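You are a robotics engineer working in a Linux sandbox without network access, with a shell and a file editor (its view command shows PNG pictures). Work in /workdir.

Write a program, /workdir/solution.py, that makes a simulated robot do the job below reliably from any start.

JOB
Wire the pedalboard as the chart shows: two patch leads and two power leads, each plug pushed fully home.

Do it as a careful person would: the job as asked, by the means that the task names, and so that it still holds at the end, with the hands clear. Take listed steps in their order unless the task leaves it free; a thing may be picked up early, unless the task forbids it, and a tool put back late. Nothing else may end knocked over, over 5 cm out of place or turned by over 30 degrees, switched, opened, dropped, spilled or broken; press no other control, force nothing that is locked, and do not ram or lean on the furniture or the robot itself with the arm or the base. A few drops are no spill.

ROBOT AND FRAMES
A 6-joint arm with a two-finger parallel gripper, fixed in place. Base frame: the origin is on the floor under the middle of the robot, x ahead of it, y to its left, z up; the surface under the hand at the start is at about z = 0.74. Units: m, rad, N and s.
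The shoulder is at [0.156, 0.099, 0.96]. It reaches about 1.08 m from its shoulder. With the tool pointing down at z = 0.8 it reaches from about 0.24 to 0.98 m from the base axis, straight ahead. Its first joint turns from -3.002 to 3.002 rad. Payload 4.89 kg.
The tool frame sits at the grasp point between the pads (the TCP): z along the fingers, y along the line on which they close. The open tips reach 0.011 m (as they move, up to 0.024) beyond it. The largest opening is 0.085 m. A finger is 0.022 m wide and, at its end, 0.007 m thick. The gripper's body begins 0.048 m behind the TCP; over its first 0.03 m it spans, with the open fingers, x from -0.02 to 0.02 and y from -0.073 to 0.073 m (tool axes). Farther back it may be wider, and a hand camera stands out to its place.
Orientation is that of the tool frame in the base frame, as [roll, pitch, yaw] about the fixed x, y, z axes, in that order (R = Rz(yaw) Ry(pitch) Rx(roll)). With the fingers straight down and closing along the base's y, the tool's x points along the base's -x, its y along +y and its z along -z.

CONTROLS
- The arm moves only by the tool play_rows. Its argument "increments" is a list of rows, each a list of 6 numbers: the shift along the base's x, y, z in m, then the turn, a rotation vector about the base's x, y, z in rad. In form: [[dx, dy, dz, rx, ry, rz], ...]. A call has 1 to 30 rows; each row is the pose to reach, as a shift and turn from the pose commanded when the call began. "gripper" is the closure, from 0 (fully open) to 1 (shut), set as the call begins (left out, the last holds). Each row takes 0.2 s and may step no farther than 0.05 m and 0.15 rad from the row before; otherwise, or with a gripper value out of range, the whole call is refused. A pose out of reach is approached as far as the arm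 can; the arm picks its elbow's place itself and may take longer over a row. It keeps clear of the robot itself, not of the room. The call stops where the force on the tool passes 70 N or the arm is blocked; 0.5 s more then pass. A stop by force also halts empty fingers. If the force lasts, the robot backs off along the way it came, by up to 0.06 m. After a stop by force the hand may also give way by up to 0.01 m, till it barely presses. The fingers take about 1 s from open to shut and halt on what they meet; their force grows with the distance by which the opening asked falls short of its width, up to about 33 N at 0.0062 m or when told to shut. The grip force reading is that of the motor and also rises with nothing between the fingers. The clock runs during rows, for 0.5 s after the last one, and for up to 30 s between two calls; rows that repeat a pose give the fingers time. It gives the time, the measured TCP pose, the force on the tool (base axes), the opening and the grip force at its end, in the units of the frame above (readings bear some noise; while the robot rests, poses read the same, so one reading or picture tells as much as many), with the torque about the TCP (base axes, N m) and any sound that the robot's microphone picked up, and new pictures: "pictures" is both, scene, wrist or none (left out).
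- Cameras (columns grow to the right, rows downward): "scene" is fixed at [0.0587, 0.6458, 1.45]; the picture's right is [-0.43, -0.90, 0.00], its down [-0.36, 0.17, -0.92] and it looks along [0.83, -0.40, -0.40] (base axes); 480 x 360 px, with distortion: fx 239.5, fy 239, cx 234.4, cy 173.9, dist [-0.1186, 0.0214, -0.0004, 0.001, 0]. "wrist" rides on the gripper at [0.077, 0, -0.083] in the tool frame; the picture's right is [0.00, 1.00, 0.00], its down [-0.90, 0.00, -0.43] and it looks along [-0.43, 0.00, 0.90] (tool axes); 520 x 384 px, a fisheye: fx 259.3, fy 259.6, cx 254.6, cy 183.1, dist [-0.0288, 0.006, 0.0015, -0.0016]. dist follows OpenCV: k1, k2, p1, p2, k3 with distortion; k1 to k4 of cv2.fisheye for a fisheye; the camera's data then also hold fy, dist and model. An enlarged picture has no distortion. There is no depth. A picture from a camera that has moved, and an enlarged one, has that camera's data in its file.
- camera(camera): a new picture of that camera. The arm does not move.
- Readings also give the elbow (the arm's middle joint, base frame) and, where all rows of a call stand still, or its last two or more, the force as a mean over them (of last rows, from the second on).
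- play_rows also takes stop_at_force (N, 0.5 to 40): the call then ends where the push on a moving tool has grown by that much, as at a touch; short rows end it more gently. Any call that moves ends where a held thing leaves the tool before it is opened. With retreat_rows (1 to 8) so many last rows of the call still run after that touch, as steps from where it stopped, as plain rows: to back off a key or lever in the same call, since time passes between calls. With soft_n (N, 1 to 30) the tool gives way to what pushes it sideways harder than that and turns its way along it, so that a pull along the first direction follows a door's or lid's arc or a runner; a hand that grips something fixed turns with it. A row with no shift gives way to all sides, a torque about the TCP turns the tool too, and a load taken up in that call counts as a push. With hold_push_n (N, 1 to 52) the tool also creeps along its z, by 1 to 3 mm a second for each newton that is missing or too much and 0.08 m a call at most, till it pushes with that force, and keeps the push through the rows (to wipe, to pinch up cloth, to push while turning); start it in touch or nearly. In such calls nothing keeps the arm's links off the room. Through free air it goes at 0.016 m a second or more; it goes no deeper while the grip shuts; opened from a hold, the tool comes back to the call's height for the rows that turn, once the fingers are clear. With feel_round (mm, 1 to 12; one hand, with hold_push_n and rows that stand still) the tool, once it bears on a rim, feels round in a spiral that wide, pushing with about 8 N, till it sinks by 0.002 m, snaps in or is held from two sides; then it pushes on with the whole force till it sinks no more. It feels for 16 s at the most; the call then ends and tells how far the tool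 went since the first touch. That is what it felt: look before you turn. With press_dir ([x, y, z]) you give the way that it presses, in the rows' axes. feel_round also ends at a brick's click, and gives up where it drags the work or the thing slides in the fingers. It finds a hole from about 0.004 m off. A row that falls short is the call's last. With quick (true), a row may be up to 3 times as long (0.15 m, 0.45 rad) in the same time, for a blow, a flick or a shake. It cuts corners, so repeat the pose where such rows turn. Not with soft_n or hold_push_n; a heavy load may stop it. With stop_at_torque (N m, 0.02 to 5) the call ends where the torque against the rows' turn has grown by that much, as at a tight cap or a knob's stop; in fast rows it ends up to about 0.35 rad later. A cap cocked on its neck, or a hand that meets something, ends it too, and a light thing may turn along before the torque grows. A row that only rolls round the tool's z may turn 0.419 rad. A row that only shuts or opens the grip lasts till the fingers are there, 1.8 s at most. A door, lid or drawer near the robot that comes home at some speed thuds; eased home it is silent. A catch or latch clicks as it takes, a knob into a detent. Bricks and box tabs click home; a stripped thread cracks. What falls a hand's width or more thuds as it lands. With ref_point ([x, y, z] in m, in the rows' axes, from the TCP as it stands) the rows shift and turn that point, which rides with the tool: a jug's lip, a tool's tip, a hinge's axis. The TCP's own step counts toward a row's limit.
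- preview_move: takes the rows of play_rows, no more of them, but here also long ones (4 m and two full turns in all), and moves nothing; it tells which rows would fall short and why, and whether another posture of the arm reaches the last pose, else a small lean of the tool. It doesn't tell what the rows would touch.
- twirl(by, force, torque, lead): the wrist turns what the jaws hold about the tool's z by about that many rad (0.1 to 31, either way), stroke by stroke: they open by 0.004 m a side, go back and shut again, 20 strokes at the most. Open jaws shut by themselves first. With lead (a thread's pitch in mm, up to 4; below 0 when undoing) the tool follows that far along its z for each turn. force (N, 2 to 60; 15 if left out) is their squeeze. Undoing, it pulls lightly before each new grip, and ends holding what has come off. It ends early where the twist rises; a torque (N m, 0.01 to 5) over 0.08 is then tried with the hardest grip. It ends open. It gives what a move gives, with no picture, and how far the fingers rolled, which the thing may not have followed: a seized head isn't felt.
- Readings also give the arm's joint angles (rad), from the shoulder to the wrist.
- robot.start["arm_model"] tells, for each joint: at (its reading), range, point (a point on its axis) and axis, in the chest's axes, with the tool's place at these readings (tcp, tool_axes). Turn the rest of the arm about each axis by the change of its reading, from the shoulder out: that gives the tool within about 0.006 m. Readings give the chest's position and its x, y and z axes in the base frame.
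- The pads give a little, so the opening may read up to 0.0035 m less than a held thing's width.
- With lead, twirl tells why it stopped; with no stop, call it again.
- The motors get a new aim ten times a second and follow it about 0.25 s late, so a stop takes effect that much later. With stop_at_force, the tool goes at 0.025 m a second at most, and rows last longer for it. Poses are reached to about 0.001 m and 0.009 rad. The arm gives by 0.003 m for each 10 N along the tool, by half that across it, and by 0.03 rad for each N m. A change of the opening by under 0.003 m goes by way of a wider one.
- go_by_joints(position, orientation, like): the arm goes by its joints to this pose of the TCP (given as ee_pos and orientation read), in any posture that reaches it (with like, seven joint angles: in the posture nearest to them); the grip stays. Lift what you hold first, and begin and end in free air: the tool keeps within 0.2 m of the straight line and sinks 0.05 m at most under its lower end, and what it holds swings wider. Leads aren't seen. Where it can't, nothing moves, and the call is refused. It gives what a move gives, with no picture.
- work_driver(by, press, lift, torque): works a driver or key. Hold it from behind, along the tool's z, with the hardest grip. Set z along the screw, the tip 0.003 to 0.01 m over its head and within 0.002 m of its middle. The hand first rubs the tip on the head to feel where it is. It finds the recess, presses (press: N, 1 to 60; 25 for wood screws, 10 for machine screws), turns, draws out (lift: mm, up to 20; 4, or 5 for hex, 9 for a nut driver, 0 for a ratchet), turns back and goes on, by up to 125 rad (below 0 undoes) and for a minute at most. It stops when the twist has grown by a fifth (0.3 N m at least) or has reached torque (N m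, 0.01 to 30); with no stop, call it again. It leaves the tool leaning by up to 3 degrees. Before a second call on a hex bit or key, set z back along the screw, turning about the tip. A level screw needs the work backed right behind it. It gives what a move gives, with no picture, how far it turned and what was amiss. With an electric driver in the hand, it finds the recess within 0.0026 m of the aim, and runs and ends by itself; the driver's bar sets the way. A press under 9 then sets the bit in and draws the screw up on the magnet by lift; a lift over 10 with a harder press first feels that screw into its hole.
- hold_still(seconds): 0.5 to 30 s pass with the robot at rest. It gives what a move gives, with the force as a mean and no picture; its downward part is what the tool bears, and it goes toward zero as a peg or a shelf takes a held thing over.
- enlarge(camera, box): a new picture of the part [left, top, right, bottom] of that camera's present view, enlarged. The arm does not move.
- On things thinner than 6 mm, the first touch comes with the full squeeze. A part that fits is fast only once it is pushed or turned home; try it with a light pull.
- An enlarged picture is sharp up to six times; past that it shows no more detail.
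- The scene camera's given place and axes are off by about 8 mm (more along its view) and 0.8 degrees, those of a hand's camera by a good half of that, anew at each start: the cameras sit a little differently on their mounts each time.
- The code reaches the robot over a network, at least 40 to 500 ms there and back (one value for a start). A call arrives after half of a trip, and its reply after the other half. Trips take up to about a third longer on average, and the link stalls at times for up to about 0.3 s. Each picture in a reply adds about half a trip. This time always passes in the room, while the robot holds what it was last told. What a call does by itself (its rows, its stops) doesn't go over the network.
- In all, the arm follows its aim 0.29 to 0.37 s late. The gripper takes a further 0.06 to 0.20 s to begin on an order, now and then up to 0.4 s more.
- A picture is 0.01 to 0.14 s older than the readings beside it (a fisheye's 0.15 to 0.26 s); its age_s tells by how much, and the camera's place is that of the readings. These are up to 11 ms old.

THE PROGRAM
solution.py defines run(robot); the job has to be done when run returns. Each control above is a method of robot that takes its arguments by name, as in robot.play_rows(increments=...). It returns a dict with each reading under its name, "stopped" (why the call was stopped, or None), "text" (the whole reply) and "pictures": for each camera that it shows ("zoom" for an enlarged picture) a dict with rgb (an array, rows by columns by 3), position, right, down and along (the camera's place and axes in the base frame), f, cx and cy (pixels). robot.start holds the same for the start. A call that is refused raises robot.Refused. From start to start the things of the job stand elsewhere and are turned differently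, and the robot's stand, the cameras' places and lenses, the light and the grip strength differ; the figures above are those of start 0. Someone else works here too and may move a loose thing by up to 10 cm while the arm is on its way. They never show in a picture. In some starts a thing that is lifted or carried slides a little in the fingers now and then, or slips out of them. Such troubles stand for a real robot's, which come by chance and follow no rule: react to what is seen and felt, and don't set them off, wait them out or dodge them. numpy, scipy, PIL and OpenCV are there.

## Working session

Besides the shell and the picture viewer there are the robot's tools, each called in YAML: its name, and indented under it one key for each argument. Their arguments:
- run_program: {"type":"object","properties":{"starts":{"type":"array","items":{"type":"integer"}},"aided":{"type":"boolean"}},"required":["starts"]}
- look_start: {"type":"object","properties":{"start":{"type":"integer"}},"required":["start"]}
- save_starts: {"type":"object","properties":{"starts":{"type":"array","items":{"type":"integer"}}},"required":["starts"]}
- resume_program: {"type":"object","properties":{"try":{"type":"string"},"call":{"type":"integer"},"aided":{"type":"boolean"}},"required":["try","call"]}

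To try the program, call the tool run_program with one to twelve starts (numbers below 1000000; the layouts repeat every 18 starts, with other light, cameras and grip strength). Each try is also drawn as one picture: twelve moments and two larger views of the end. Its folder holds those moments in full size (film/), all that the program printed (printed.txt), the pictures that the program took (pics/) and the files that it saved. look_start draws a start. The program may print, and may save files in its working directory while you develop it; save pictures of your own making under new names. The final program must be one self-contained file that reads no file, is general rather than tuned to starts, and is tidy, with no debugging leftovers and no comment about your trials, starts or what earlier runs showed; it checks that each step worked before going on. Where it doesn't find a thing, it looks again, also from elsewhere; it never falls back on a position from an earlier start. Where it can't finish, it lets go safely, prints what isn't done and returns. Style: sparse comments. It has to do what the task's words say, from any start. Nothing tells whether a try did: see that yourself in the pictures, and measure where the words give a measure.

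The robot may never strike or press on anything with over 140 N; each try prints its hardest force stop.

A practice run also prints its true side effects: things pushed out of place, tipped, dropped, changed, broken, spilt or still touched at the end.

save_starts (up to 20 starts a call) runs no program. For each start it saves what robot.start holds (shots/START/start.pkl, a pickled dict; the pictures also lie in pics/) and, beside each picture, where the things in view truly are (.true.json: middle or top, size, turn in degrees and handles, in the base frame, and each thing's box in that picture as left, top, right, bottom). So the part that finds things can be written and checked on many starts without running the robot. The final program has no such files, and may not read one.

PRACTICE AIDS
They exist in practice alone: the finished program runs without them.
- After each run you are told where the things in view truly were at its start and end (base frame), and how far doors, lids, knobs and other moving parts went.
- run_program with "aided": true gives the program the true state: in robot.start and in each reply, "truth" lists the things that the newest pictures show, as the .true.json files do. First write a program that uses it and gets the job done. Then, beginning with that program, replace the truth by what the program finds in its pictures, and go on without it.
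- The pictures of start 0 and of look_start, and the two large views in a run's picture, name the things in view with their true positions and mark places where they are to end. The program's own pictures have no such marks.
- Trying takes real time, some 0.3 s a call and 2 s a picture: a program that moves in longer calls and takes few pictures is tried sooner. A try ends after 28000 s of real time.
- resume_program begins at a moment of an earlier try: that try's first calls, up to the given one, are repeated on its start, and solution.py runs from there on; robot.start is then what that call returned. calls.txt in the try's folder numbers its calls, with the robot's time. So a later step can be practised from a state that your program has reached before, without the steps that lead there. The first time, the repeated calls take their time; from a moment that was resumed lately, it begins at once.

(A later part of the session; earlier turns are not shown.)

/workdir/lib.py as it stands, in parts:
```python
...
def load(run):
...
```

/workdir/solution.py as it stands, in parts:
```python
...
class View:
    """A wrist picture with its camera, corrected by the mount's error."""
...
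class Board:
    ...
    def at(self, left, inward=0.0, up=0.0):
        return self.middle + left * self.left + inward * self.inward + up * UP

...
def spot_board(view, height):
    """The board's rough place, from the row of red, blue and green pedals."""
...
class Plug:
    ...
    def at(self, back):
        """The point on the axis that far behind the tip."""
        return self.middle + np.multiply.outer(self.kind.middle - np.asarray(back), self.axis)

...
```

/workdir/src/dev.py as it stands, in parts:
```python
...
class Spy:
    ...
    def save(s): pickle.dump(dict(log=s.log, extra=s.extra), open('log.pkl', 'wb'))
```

run_program:
  starts: [117,118,119,120,121,122,123,124,125]

```text
start 117: the program ran to its end; ended at 559 s after 325 calls; force stops 0; side effects: none; picture: runs/018_start117/film.png
truly, at the start (base frame, m): yellow patch lead middle [0.692, 0.215, 0.745]; yellow patch plug middle [0.8, 0.246, 0.747], turned -94.0 degrees; yellow patch plug middle [0.794, 0.167, 0.747], turned -95.0 degrees; white power lead middle [0.739, 0.173, 0.743]; white power plug middle [0.839, 0.21, 0.746], turned -92.0 degrees; white power plug middle [0.836, 0.13, 0.746], turned -92.0 degrees; orange patch lead middle [0.719, 0.048, 0.744]; orange patch plug middle [0.83, 0.035, 0.747], turned -117.0 degrees; orange patch plug middle [0.794, -0.036, 0.747], turned -117.0 degrees; purple power lead middle [0.709, -0.11, 0.743]; purple power plug middle [0.816, -0.109, 0.746], turned -112.0 degrees; purple power plug middle [0.786, -0.184, 0.746], turned -112.0 degrees; tailpiece stud middle [0.78, -0.352, 0.756], turned -90.0 degrees
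truly, at the end (base frame, m): yellow patch lead middle [0.798, 0.214, 0.766]; yellow patch plug middle [0.896, 0.259, 0.781], turned -87.0 degrees; yellow patch plug middle [0.899, 0.203, 0.781], turned -87.0 degrees; white power lead middle [0.802, 0.122, 0.761]; white power plug middle [0.894, 0.171, 0.781], turned -87.0 degrees; white power plug middle [0.899, 0.077, 0.781], turned -87.0 degrees; orange patch lead middle [0.809, 0.053, 0.767]; orange patch plug middle [0.902, 0.141, 0.781], turned -87.0 degrees; orange patch plug middle [0.91, -0.027, 0.781], turned -88.0 degrees; purple power lead middle [0.807, -0.014, 0.764]; purple power plug middle [0.905, -0.059, 0.781], turned -87.0 degrees
All eight plugs are home.

start 118: the program ran to its end; ended at 613 s after 323 calls; force stops 0; side effects: none; picture: runs/018_start118/film.png
truly, at the start (base frame, m): yellow patch lead middle [0.627, 0.183, 0.744]; yellow patch plug middle [0.716, 0.252, 0.747], turned -73.0 degrees; yellow patch plug middle [0.739, 0.175, 0.747], turned -73.0 degrees; white power lead middle [0.615, 0.038, 0.743]; white power plug middle [0.697, 0.105, 0.746], turned -73.0 degrees; white power plug middle [0.72, 0.029, 0.746], turned -73.0 degrees; orange patch lead middle [0.606, -0.087, 0.744]; orange patch plug middle [0.716, -0.064, 0.747], turned -99.0 degrees; orange patch plug middle [0.704, -0.143, 0.747], turned -99.0 degrees; purple power lead middle [0.568, -0.24, 0.743]; purple power plug middle [0.656, -0.299, 0.746], turned -102.0 degrees; tailpiece stud middle [0.68, -0.502, 0.756], turned -90.0 degrees; tailpiece stud middle [0.68, -0.558, 0.756], turned -90.0 degrees; parts board middle [0.75, -0.53, 0.751], turned -90.0 degrees;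 bridge middle [0.815, -0.505, 0.769], turned -90.0 degrees; tailpiece middle [0.815, -0.559, 0.77], turned -90.0 degrees
truly, at the end (base frame, m): yellow patch lead middle [0.701, 0.062, 0.769]; yellow patch plug middle [0.804, 0.097, 0.781], turned -89.0 degrees; yellow patch plug middle [0.805, 0.041, 0.781], turned -89.0 degrees; white power lead middle [0.704, -0.031, 0.767]; white power plug middle [0.799, 0.01, 0.781], turned -89.0 degrees; white power plug middle [0.801, -0.085, 0.781], turned -89.0 degrees; orange patch lead middle [0.71, -0.107, 0.766]; orange patch plug middle [0.806, -0.021, 0.781], turned -88.0 degrees; orange patch plug middle [0.809, -0.189, 0.781], turned -89.0 degrees; purple power lead middle [0.706, -0.173, 0.765]; purple power plug middle [0.802, -0.125, 0.781], turned -89.0 degrees; purple power plug middle [0.804, -0.22, 0.781], turned -89.0 degrees; pedalboard middle [0.882, -0.044, 0.781], turned -89.0 degrees
All eight plugs are home.

start 119: the program ran to its end; ended at 664 s after 326 calls; force stops 0; side effects: none; picture: runs/018_start119/film.png
truly, at the start (base frame, m): yellow patch lead middle [0.632, 0.313, 0.744]; yellow patch plug middle [0.742, 0.333, 0.747], turned -100.0 degrees; yellow patch plug middle [0.728, 0.254, 0.747], turned -100.0 degrees; white power lead middle [0.682, 0.14, 0.743]; white power plug middle [0.776, 0.188, 0.746], turned -85.0 degrees; white power plug middle [0.783, 0.109, 0.746], turned -85.0 degrees; orange patch lead middle [0.631, 0.001, 0.744]; orange patch plug middle [0.736, 0.04, 0.747], turned -91.0 degrees; orange patch plug middle [0.735, -0.04, 0.747], turned -91.0 degrees; purple power lead middle [0.672, -0.18, 0.743]; purple power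 plug middle [0.744, -0.101, 0.746], turned -65.0 degrees; purple power plug middle [0.778, -0.174, 0.746], turned -65.0 degrees
truly, at the end (base frame, m): yellow patch lead middle [0.75, 0.208, 0.767]; yellow patch plug middle [0.853, 0.242, 0.781], turned -91.0 degrees; yellow patch plug middle [0.852, 0.186, 0.781], turned -91.0 degrees; white power lead middle [0.75, 0.116, 0.762]; white power plug middle [0.845, 0.155, 0.781], turned -91.0 degrees; white power plug middle [0.843, 0.06, 0.781], turned -91.0 degrees; orange patch lead middle [0.752, 0.042, 0.768]; orange patch plug middle [0.851, 0.124, 0.781], turned -91.0 degrees; orange patch plug middle [0.847, -0.044, 0.781], turned -92.0 degrees; purple power lead middle [0.745, -0.024, 0.766]; purple power plug middle [0.842, 0.02, 0.781], turned -91.0 degrees; purple power plug middle [0.841, -0.075, 0.781], turned -91.0 degrees; pedalboard middle [0.926, 0.097, 0.781], turned -91.0 degrees
All eight plugs are home.

start 120: the program ran to its end; ended at 771 s after 424 calls; force stops 0; side effects: none; picture: runs/018_start120/film.png
truly, at the start (base frame, m): yellow patch lead middle [0.616, 0.287, 0.743]; yellow patch plug middle [0.723, 0.32, 0.747], turned -94.0 degrees; yellow patch plug middle [0.718, 0.241, 0.747], turned -94.0 degrees; white power lead middle [0.663, 0.134, 0.743]; white power plug middle [0.755, 0.186, 0.746], turned -83.0 degrees; white power plug middle [0.765, 0.106, 0.746], turned -83.0 degrees; orange patch lead middle [0.667, -0.011, 0.744]; orange patch plug middle [0.767, 0.04, 0.747], turned -84.0 degrees; orange patch plug middle [0.776, -0.039, 0.747], turned -84.0 degrees; purple power lead middle [0.562, -0.056, 0.737]; purple power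 plug middle [0.664, -0.029, 0.746], turned -97.0 degrees; purple power plug middle [0.653, -0.109, 0.746], turned -99.0 degrees; tailpiece stud middle [0.73, -0.402, 0.756], turned -90.0 degrees; tailpiece stud middle [0.73, -0.458, 0.756], turned -90.0 degrees
truly, at the end (base frame, m): yellow patch lead middle [0.752, 0.13, 0.774]; yellow patch plug middle [0.858, 0.159, 0.781], turned -93.0 degrees; yellow patch plug middle [0.855, 0.103, 0.781], turned -93.0 degrees; white power lead middle [0.75, 0.041, 0.762]; white power plug middle [0.848, 0.073, 0.781], turned -93.0 degrees; white power plug middle [0.843, -0.022, 0.781], turned -93.0 degrees; orange patch lead middle [0.752, -0.038, 0.762]; orange patch plug middle [0.852, 0.041, 0.781], turned -92.0 degrees; orange patch plug middle [0.843, -0.126, 0.781], turned -94.0 degrees; purple power lead middle [0.743, -0.106, 0.761]; purple power plug middle [0.841, -0.062, 0.781], turned -93.0 degrees; purple power plug middle [0.836, -0.157, 0.781], turned -93.0 degrees; pedalboard middle [0.926, 0.012, 0.781], turned -93.0 degrees
Trying again: something was in the way of the purple plug
All eight plugs are home.

start 121: the program ran to its end; ended at 611 s after 327 calls; force stops 0; side effects: none; picture: runs/018_start121/film.png
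truly, at the start (base frame, m): yellow patch lead middle [0.584, 0.274, 0.744]; yellow patch plug middle [0.652, 0.363, 0.747], turned -58.0 degrees; yellow patch plug middle [0.694, 0.295, 0.747], turned -58.0 degrees; white power lead middle [0.629, 0.142, 0.743]; white power plug middle [0.698, 0.223, 0.746], turned -63.0 degrees; white power plug middle [0.735, 0.152, 0.746], turned -63.0 degrees; orange patch lead middle [0.589, 0.08, 0.745]; orange patch plug middle [0.703, 0.075, 0.747], turned -112.0 degrees; orange patch plug middle [0.67, 0.002, 0.747], turned -114.0 degrees; purple power lead middle [0.712, -0.25, 0.743]; purple power plug middle [0.766, -0.158, 0.746], turned -53.0 degrees; purple power plug middle [0.814, -0.222, 0.746], turned -53.0 degrees; tailpiece stud middle [0.68, -0.352, 0.756], turned -90.0 degrees
truly, at the end (base frame, m): yellow patch lead middle [0.709, 0.253, 0.769]; yellow patch plug middle [0.814, 0.282, 0.781], turned -92.0 degrees; yellow patch plug middle [0.812, 0.226, 0.781], turned -92.0 degrees; white power lead middle [0.709, 0.161, 0.763]; white power plug middle [0.804, 0.196, 0.781], turned -92.0 degrees; white power plug middle [0.801, 0.101, 0.781], turned -92.0 degrees; orange patch lead middle [0.709, 0.084, 0.768]; orange patch plug middle [0.809, 0.164, 0.781], turned -91.0 degrees; orange patch plug middle [0.803, -0.003, 0.781], turned -93.0 degrees; purple power lead middle [0.701, 0.018, 0.765]; purple power plug middle [0.799, 0.061, 0.781], turned -92.0 degrees; purple power plug middle [0.796, -0.034, 0.781], turned -92.0 degrees; pedalboard middle [0.884, 0.137, 0.781], turned -92.0 degrees
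All eight plugs are home.

start 122: the program ran to its end; ended at 622 s after 321 calls; force stops 0; side effects: none; picture: runs/018_start122/film.png
truly, at the start (base frame, m): yellow patch lead middle [0.62, 0.327, 0.744]; yellow patch plug middle [0.732, 0.326, 0.747], turned -112.0 degrees; yellow patch plug middle [0.703, 0.251, 0.747], turned -112.0 degrees; white power lead middle [0.677, 0.182, 0.743]; white power plug middle [0.783, 0.17, 0.746], turned -118.0 degrees; white power plug middle [0.745, 0.1, 0.746], turned -118.0 degrees; orange patch lead middle [0.673, 0.03, 0.744]; orange patch plug middle [0.784, 0.049, 0.747], turned -101.0 degrees; orange patch plug middle [0.768, -0.03, 0.747], turned -101.0 degrees; purple power lead middle [0.654, -0.199, 0.743]; purple power plug middle [0.711, -0.109, 0.746], turned -54.0 degrees; purple power plug middle [0.757, -0.174, 0.746], turned -54.0 degrees; pedalboard middle [0.923, 0.018, 0.781], turned -93.0 degrees
truly, at the end (base frame, m): yellow patch lead middle [0.75, 0.138, 0.77]; yellow patch plug middle [0.856, 0.165, 0.781], turned -93.0 degrees; yellow patch plug middle [0.852, 0.109, 0.781], turned -93.0 degrees; white power lead middle [0.747, 0.046, 0.767]; white power plug middle [0.844, 0.079, 0.781], turned -93.0 degrees; white power plug middle [0.839, -0.016, 0.781], turned -93.0 degrees; orange patch lead middle [0.747, -0.031, 0.767]; orange patch plug middle [0.849, 0.047, 0.781], turned -93.0 degrees; orange patch plug middle [0.839, -0.12, 0.781], turned -94.0 degrees; purple power lead middle [0.738, -0.096, 0.765]; purple power plug middle [0.837, -0.056, 0.781], turned -93.0 degrees; purple power plug middle [0.831, -0.151, 0.781], turned -93.0 degrees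; pedalboard middle [0.923, 0.018, 0.781], turned -93.0 degrees
All eight plugs are home.

start 123: the program ran to its end; ended at 698 s after 351 calls; force stops 0; side effects: none; picture: runs/018_start123/film.png
truly, at the start (base frame, m): yellow patch lead middle [0.619, 0.211, 0.744]; yellow patch plug middle [0.725, 0.249, 0.747], turned -91.0 degrees; yellow patch plug middle [0.723, 0.169, 0.747], turned -91.0 degrees; white power lead middle [0.649, 0.09, 0.743]; white power plug middle [0.755, 0.08, 0.746], turned -117.0 degrees; white power plug middle [0.718, 0.009, 0.746], turned -117.0 degrees; orange patch lead middle [0.594, -0.045, 0.744]; orange patch plug middle [0.704, -0.068, 0.747], turned -122.0 degrees; orange patch plug middle [0.661, -0.135, 0.747], turned -122.0 degrees; purple power lead middle [0.659, -0.248, 0.743]; purple power plug middle [0.759, -0.211, 0.746], turned -92.0 degrees; purple power plug middle [0.757, -0.291, 0.746], turned -92.0 degrees; pedalboard middle [0.883, -0.068, 0.781], turned -87.0 degrees
truly, at the end (base frame, m): yellow patch lead middle [0.731, -0.005, 0.772]; yellow patch plug middle [0.8, 0.07, 0.781], turned -86.0 degrees; yellow patch plug middle [0.803, 0.014, 0.781], turned -87.0 degrees; white power lead middle [0.71, -0.09, 0.77]; white power plug middle [0.798, -0.017, 0.781], turned -87.0 degrees; white power plug middle [0.803, -0.112, 0.781], turned -87.0 degrees; orange patch lead middle [0.715, -0.138, 0.765]; orange patch plug middle [0.806, -0.048, 0.781], turned -86.0 degrees; orange patch plug middle [0.815, -0.215, 0.781], turned -87.0 degrees; purple power lead middle [0.713, -0.204, 0.761]; purple power plug middle [0.806, -0.152, 0.781], turned -87.0 degrees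; purple power plug middle [0.811, -0.247, 0.781], turned -87.0 degrees; pedalboard middle [0.883, -0.068, 0.781], turned -87.0 degrees
All eight plugs are home.

start 124: the program ran to its end; ended at 581 s after 319 calls; force stops 0; side effects: none; picture: runs/018_start124/film.png
truly, at the start (base frame, m): yellow patch lead middle [0.634, 0.154, 0.745]; yellow patch plug middle [0.709, 0.238, 0.747], turned -63.0 degrees; yellow patch plug middle [0.746, 0.167, 0.747], turned -63.0 degrees; white power lead middle [0.685, 0.089, 0.743]; white power plug middle [0.792, 0.108, 0.746], turned -101.0 degrees; orange patch lead middle [0.64, -0.008, 0.744]; orange patch plug middle [0.709, -0.093, 0.747], turned -121.0 degrees; purple power lead middle [0.711, -0.268, 0.743]; purple power plug middle [0.802, -0.213, 0.746], turned -81.0 degrees; purple power plug middle [0.814, -0.293, 0.746], turned -81.0 degrees
truly, at the end (base frame, m): yellow patch lead middle [0.742, 0.156, 0.769]; yellow patch plug middle [0.845, 0.19, 0.781], turned -87.0 degrees; yellow patch plug middle [0.848, 0.134, 0.781], turned -87.0 degrees; white power lead middle [0.751, 0.049, 0.761]; white power plug middle [0.844, 0.103, 0.781], turned -87.0 degrees; white power plug middle [0.849, 0.008, 0.781], turned -87.0 degrees; orange patch lead middle [0.759, -0.017, 0.768]; orange patch plug middle [0.852, 0.072, 0.781], turned -86.0 degrees; orange patch plug middle [0.861, -0.095, 0.781], turned -87.0 degrees; purple power lead middle [0.758, -0.084, 0.767]; purple power plug middle [0.851, -0.032, 0.781], turned -86.0 degrees; purple power plug middle [0.857, -0.127, 0.782], turned -87.0 degrees; pedalboard middle [0.928, 0.052, 0.781], turned -87.0 degrees
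All eight plugs are home.

start 125: the program ran to its end; ended at 720 s after 345 calls; force stops 0; side effects: none; picture: runs/018_start125/film.png
truly, at the start (base frame, m): yellow patch lead middle [0.598, 0.202, 0.743]; yellow patch plug middle [0.699, 0.251, 0.747], turned -85.0 degrees; yellow patch plug middle [0.706, 0.172, 0.747], turned -85.0 degrees; white power lead middle [0.68, 0.114, 0.743]; white power plug middle [0.787, 0.125, 0.746], turned -108.0 degrees; white power plug middle [0.763, 0.048, 0.746], turned -108.0 degrees; orange patch lead middle [0.64, -0.037, 0.744]; orange patch plug middle [0.749, -0.012, 0.747], turned -98.0 degrees; orange patch plug middle [0.738, -0.091, 0.747], turned -98.0 degrees; purple power lead middle [0.658, -0.181, 0.743]; purple power plug middle [0.764, -0.192, 0.746], turned -118.0 degrees; purple power plug middle [0.726, -0.262, 0.746], turned -118.0 degrees; pedalboard middle [0.925, 0.015, 0.781], turned -93.0 degrees
truly, at the end (base frame, m): yellow patch lead middle [0.752, 0.132, 0.768]; yellow patch plug middle [0.856, 0.162, 0.781], turned -93.0 degrees; yellow patch plug middle [0.854, 0.105, 0.781], turned -92.0 degrees; white power lead middle [0.748, 0.039, 0.766]; white power plug middle [0.846, 0.075, 0.781], turned -93.0 degrees; white power plug middle [0.842, -0.02, 0.781], turned -93.0 degrees; orange patch lead middle [0.75, -0.035, 0.766]; orange patch plug middle [0.851, 0.043, 0.781], turned -92.0 degrees; orange patch plug middle [0.843, -0.124, 0.781], turned -93.0 degrees; purple power lead middle [0.742, -0.102, 0.764]; purple power plug middle [0.84, -0.06, 0.781], turned -93.0 degrees; purple power plug middle [0.835, -0.155, 0.781], turned -92.0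 degrees; pedalboard middle [0.925, 0.015, 0.781], turned -93.0 degrees
All eight plugs are home.
```

```bash
cd /workdir && cp -r runs/018_* keep/ && python3 - <<'E'
import glob, numpy as np
from PIL import Image, ImageDraw
runs = sorted(glob.glob('keep/017_*') + glob.glob('keep/018_*'))
for part in (0, 1):
    W = 170
    im = Image.new('RGB', (8 * W + 40, 9 * W))
    d = ImageDraw.Draw(im)
    for r, run in enumerate(runs[9 * part:9 * part + 9]):
        z = sorted(glob.glob(run + '/pics/*_zoom.png'))[-8:]
        for c, f in enumerate(z):
            im.paste(Image.open(f).resize((W, W), Image.LANCZOS), (40 + c * W, r * W))
        d.text((3, r * W + W // 2), run[-3:], fill='white')
    im.save(f'v/end{part}.png')
E
ls keep/018_start117/pics | head -20; ls shots | head -40
```

```text
000_scene.json
000_scene.png
000_wrist.json
000_wrist.png
002_wrist.json
002_wrist.png
006_zoom.json
006_zoom.png
010_zoom.json
010_zoom.png
015_zoom.json
015_zoom.png
019_zoom.json
019_zoom.png
023_zoom.json
023_zoom.png
028_zoom.json
028_zoom.png
030_zoom.json
030_zoom.png
0
1
10
11
12
13
14
15
16
17
2
3
4
5
6
7
8
9
```

View /workdir/v/end0.png

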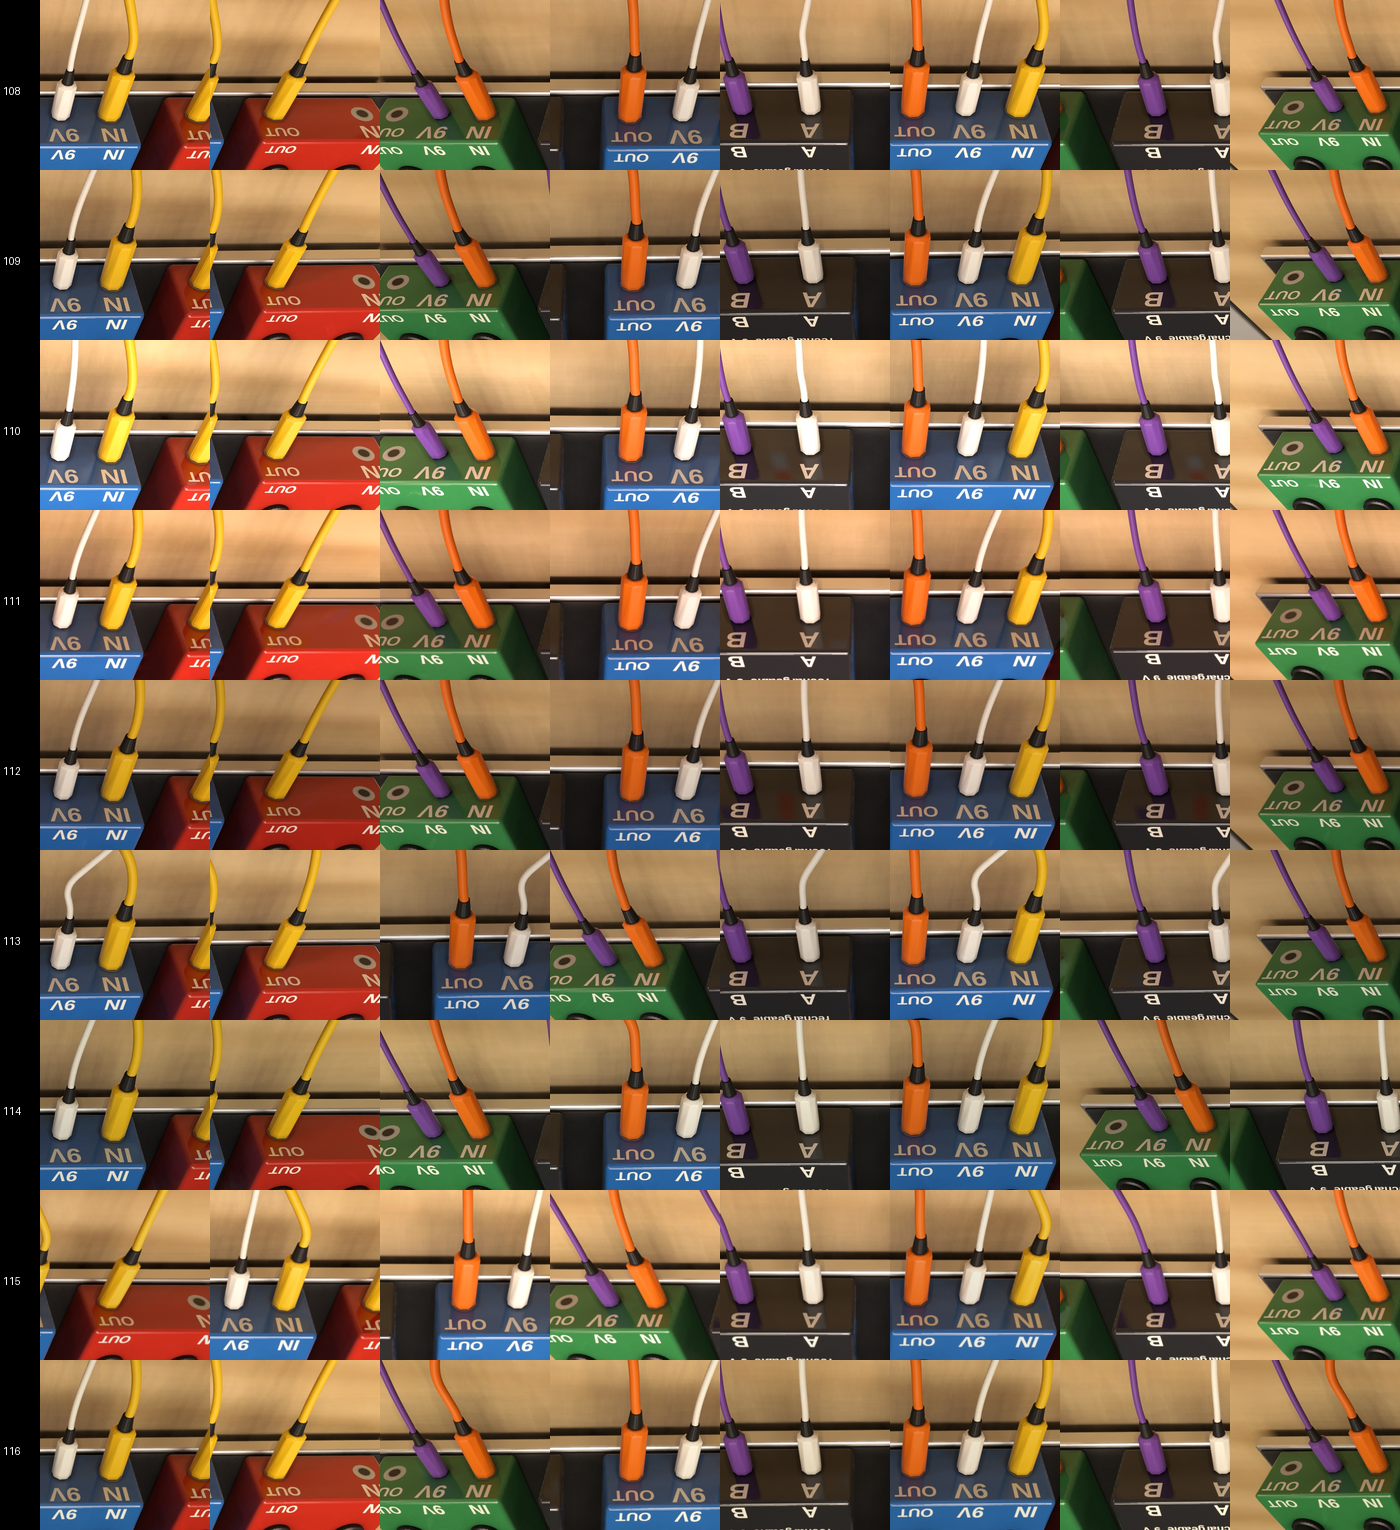

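View /workdir/v/end1.png

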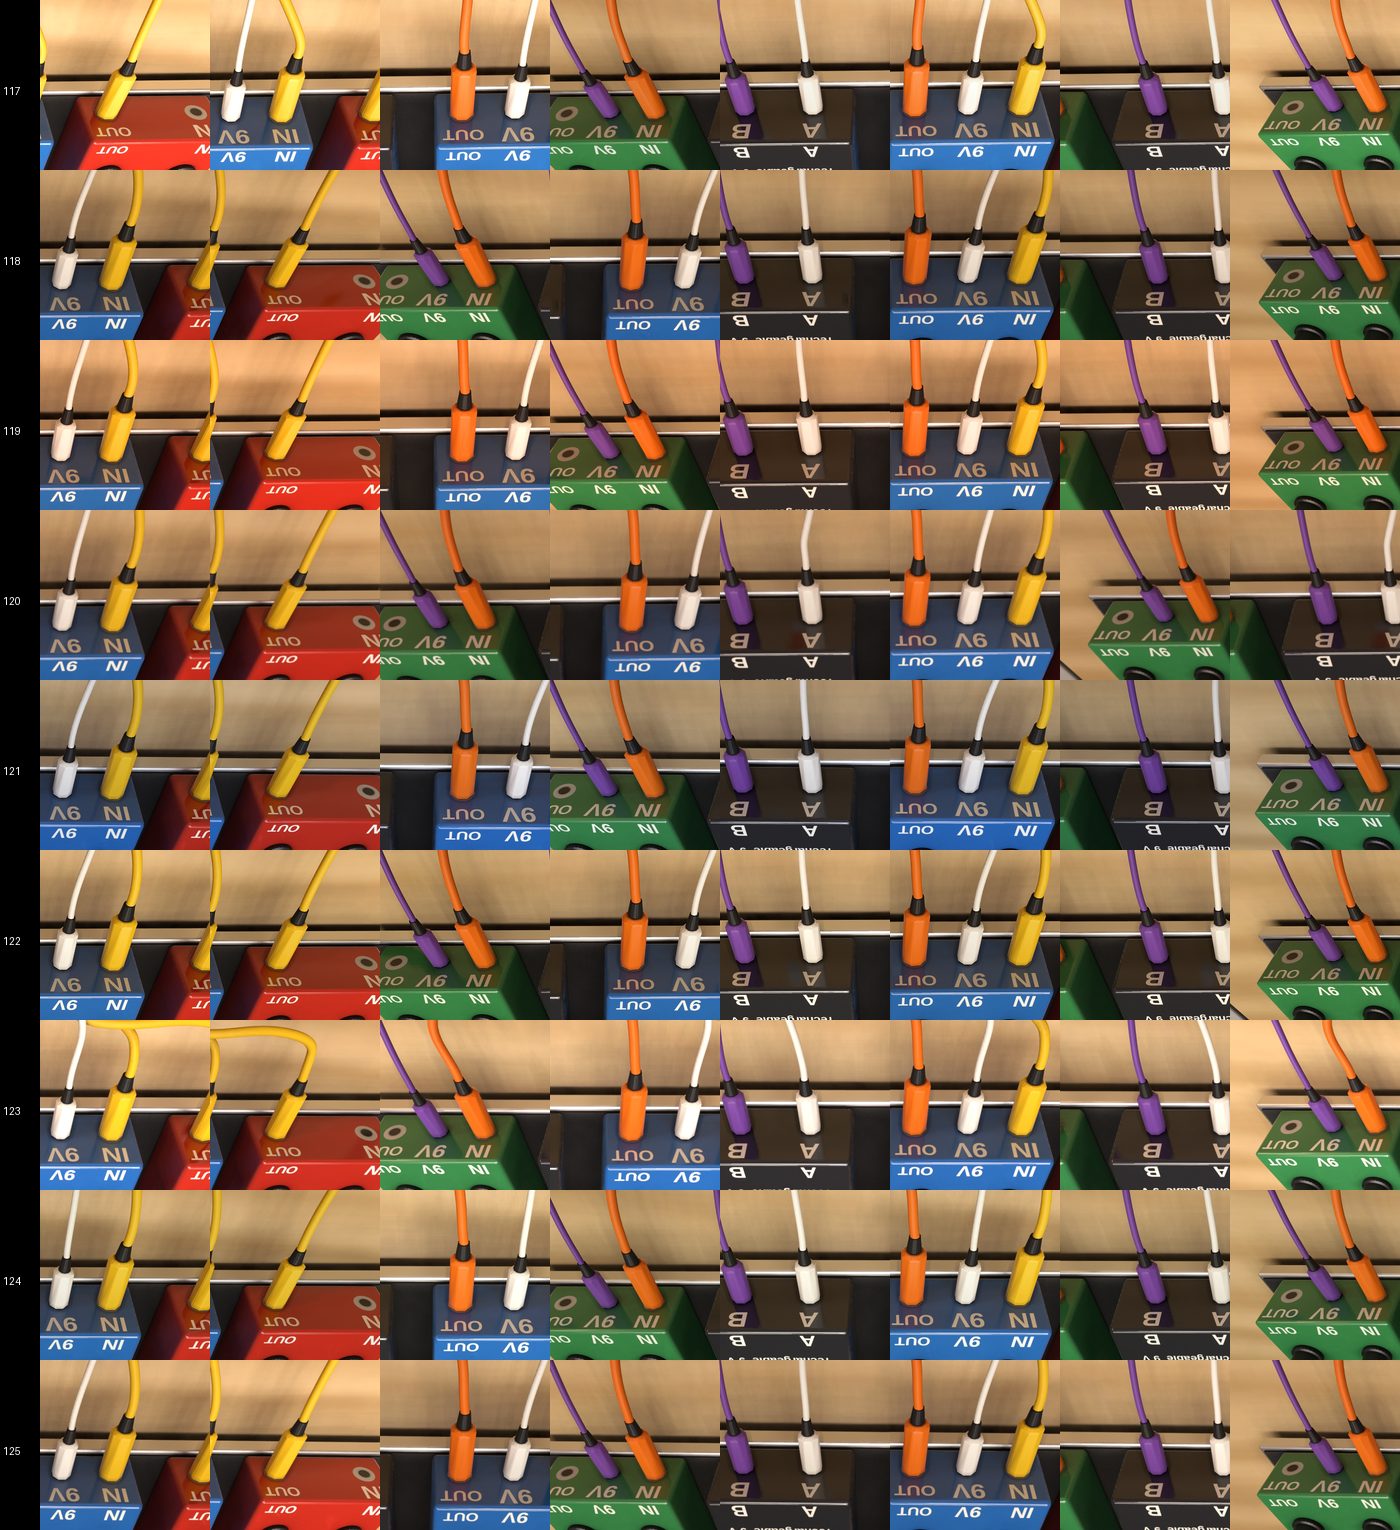

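```bash
cd /workdir && python3 - <<'E'
import glob, json, sys, numpy as np, cv2
sys.path.insert(0,'.')
import solution as S
from PIL import Image, ImageDraw
runs = sorted(glob.glob('keep/017_*') + glob.glob('keep/018_*'))
im = Image.new('RGB', (4*380, 5*260)); d = ImageDraw.Draw(im)
for i, run in enumerate(runs):
    f = sorted(glob.glob(run + '/pics/*_wrist.png'))[1]
    pic = json.load(open(f[:-3] + 'json')); pic['rgb'] = np.array(Image.open(f).convert('RGB'))
    if i == 0: print({k: v for k, v in pic.items() if k != 'rgb'})
    a = Image.open(run + '/film/00_0s.png').convert('RGB')
    v = S.View(pic, np.zeros(6)); b = S.spot_board(v, 0.781)
    sc = json.load(open(run + '/pics/000_scene.json'))
    ax = np.array([sc['right'], sc['down'], sc['along']])
    q = ax @ (b.at(0, 0.17, 0.11) - sc['position'])
    uv = cv2.projectPoints(q[None], np.zeros(3), np.zeros(3), np.array([[sc['f'],0,sc['cx']],[0,sc['f'],sc['cy']],[0,0,1.]]), np.array(sc['dist']))[0].ravel()
    s = Image.open(run + '/pics/000_scene.png').convert('RGB').crop((int(uv[0]-57), int(uv[1]-42), int(uv[0]+57), int(uv[1]+36))).resize((380,260), Image.LANCZOS)
    im.paste(s, (i%4*380, i//4*260)); d.text((i%4*380+3, i//4*260+3), run[-3:], fill='white')
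im.save('v/charts.png')
E
```

```text
{'position': [0.5727, 0.0025, 1.0979], 'right': [0.0006, 1.0, -0.0018], 'down': [0.5957, 0.001, 0.8031], 'along': [0.8031, -0.0015, -0.5957], 'f': 259.3, 'cx': 254.6, 'cy': 183.1, 'fy': 259.6, 'dist': [-0.0288, 0.006, 0.0015, -0.0016], 'model': 'fisheye', 'age_s': 0.18}
```

View /workdir/v/charts.png

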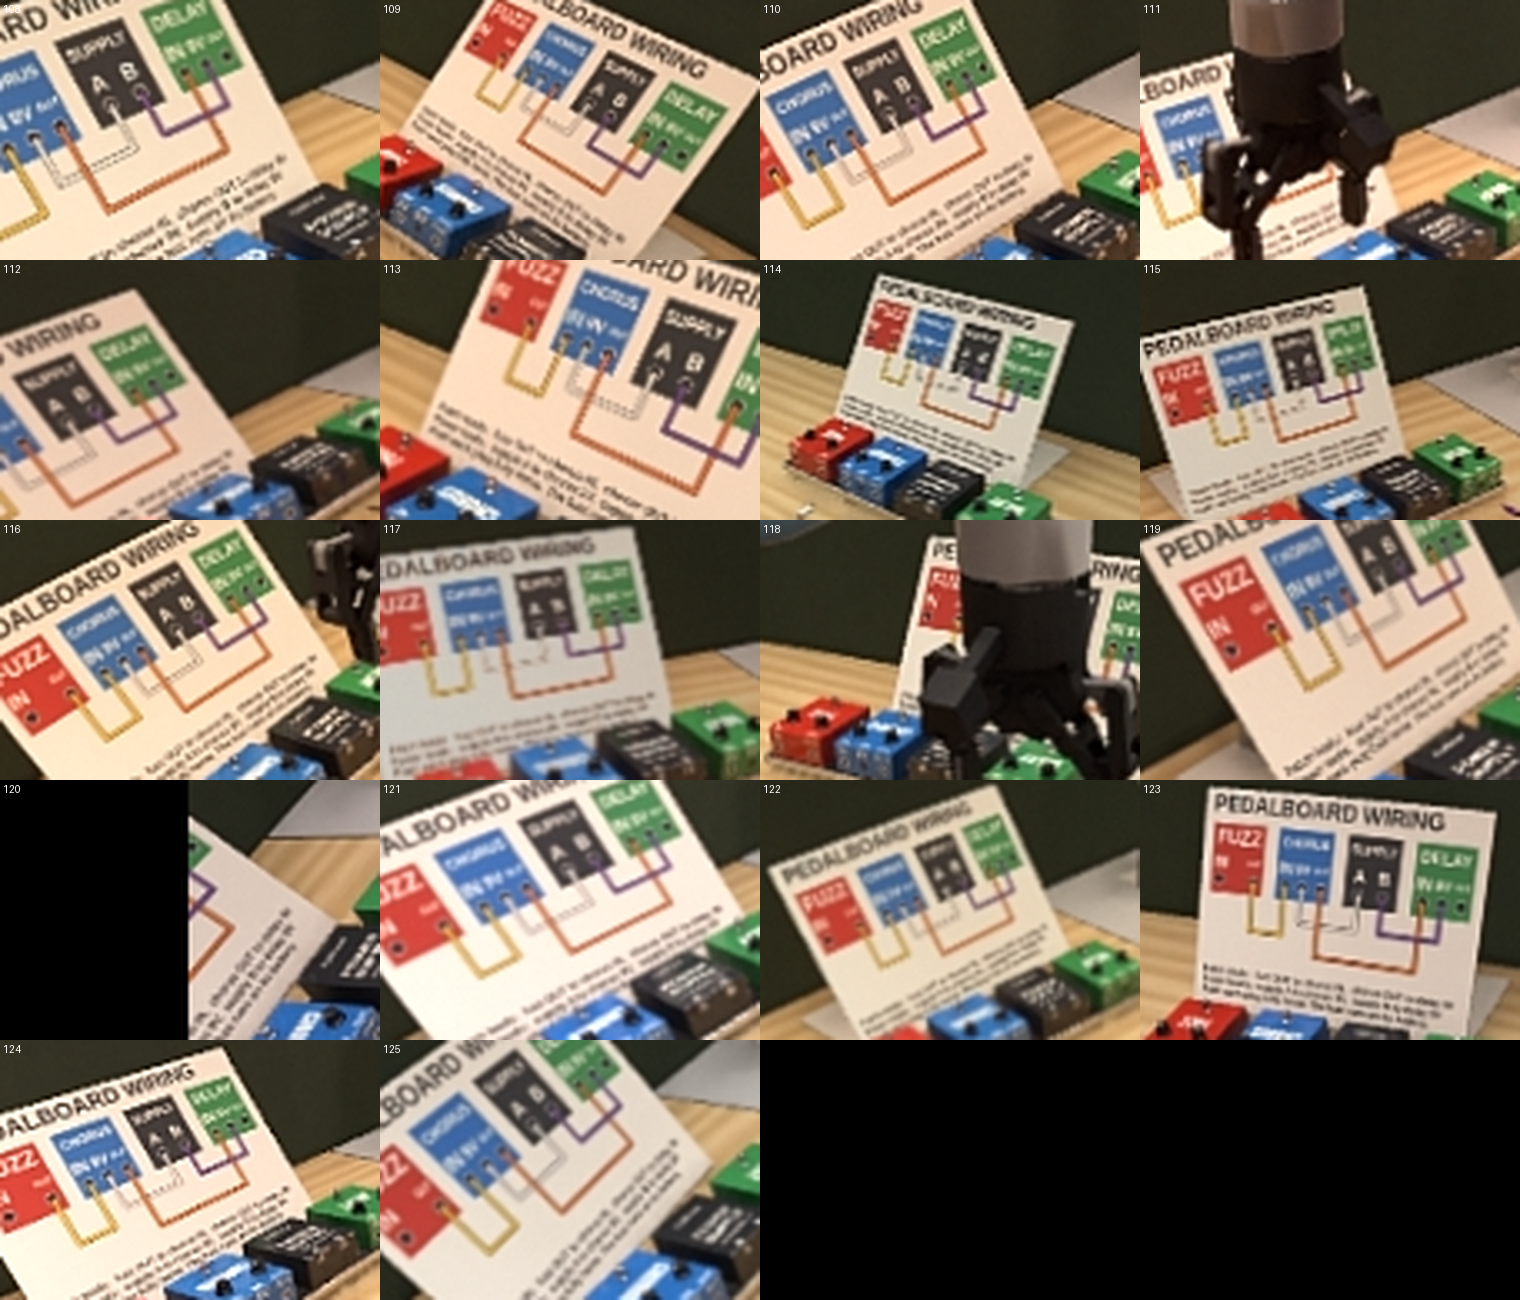

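```bash
cd /workdir && python3 - <<'E'
import glob
from PIL import Image, ImageDraw
im = Image.new('RGB', (3*480, 360+384)); d = ImageDraw.Draw(im)
for i, run in enumerate(['keep/017_start111','keep/018_start118','keep/018_start120']):
    im.paste(Image.open(sorted(glob.glob(run+'/film/*'))[-1]).convert('RGB').resize((480,360)), (i*480,0))
    w = sorted(glob.glob(run + '/pics/*_wrist.png'))[1]
    im.paste(Image.open(w).convert('RGB').crop((130,180,385,384)).resize((480,384), Image.LANCZOS).rotate(180), (i*480,360))
im.save('v/charts2.png')
E
cat keep/017_start115/printed.txt; head -5 keep/017_start115/calls.txt; grep -v "play_rows$\|enlarge$\|hold_still$\|camera$" keep/017_start115/calls.txt | head;  grep -v "play_rows$\|enlarge$\|hold_still$\|camera$" keep/018_start120/calls.txt | head
```

```text
Trying again: something was in the way of the orange plug
All eight plugs are home.
1 2.6 s play_rows
2 2.9 s camera
3 5.3 s play_rows
4 6.5 s hold_still
5 6.8 s enlarge
```

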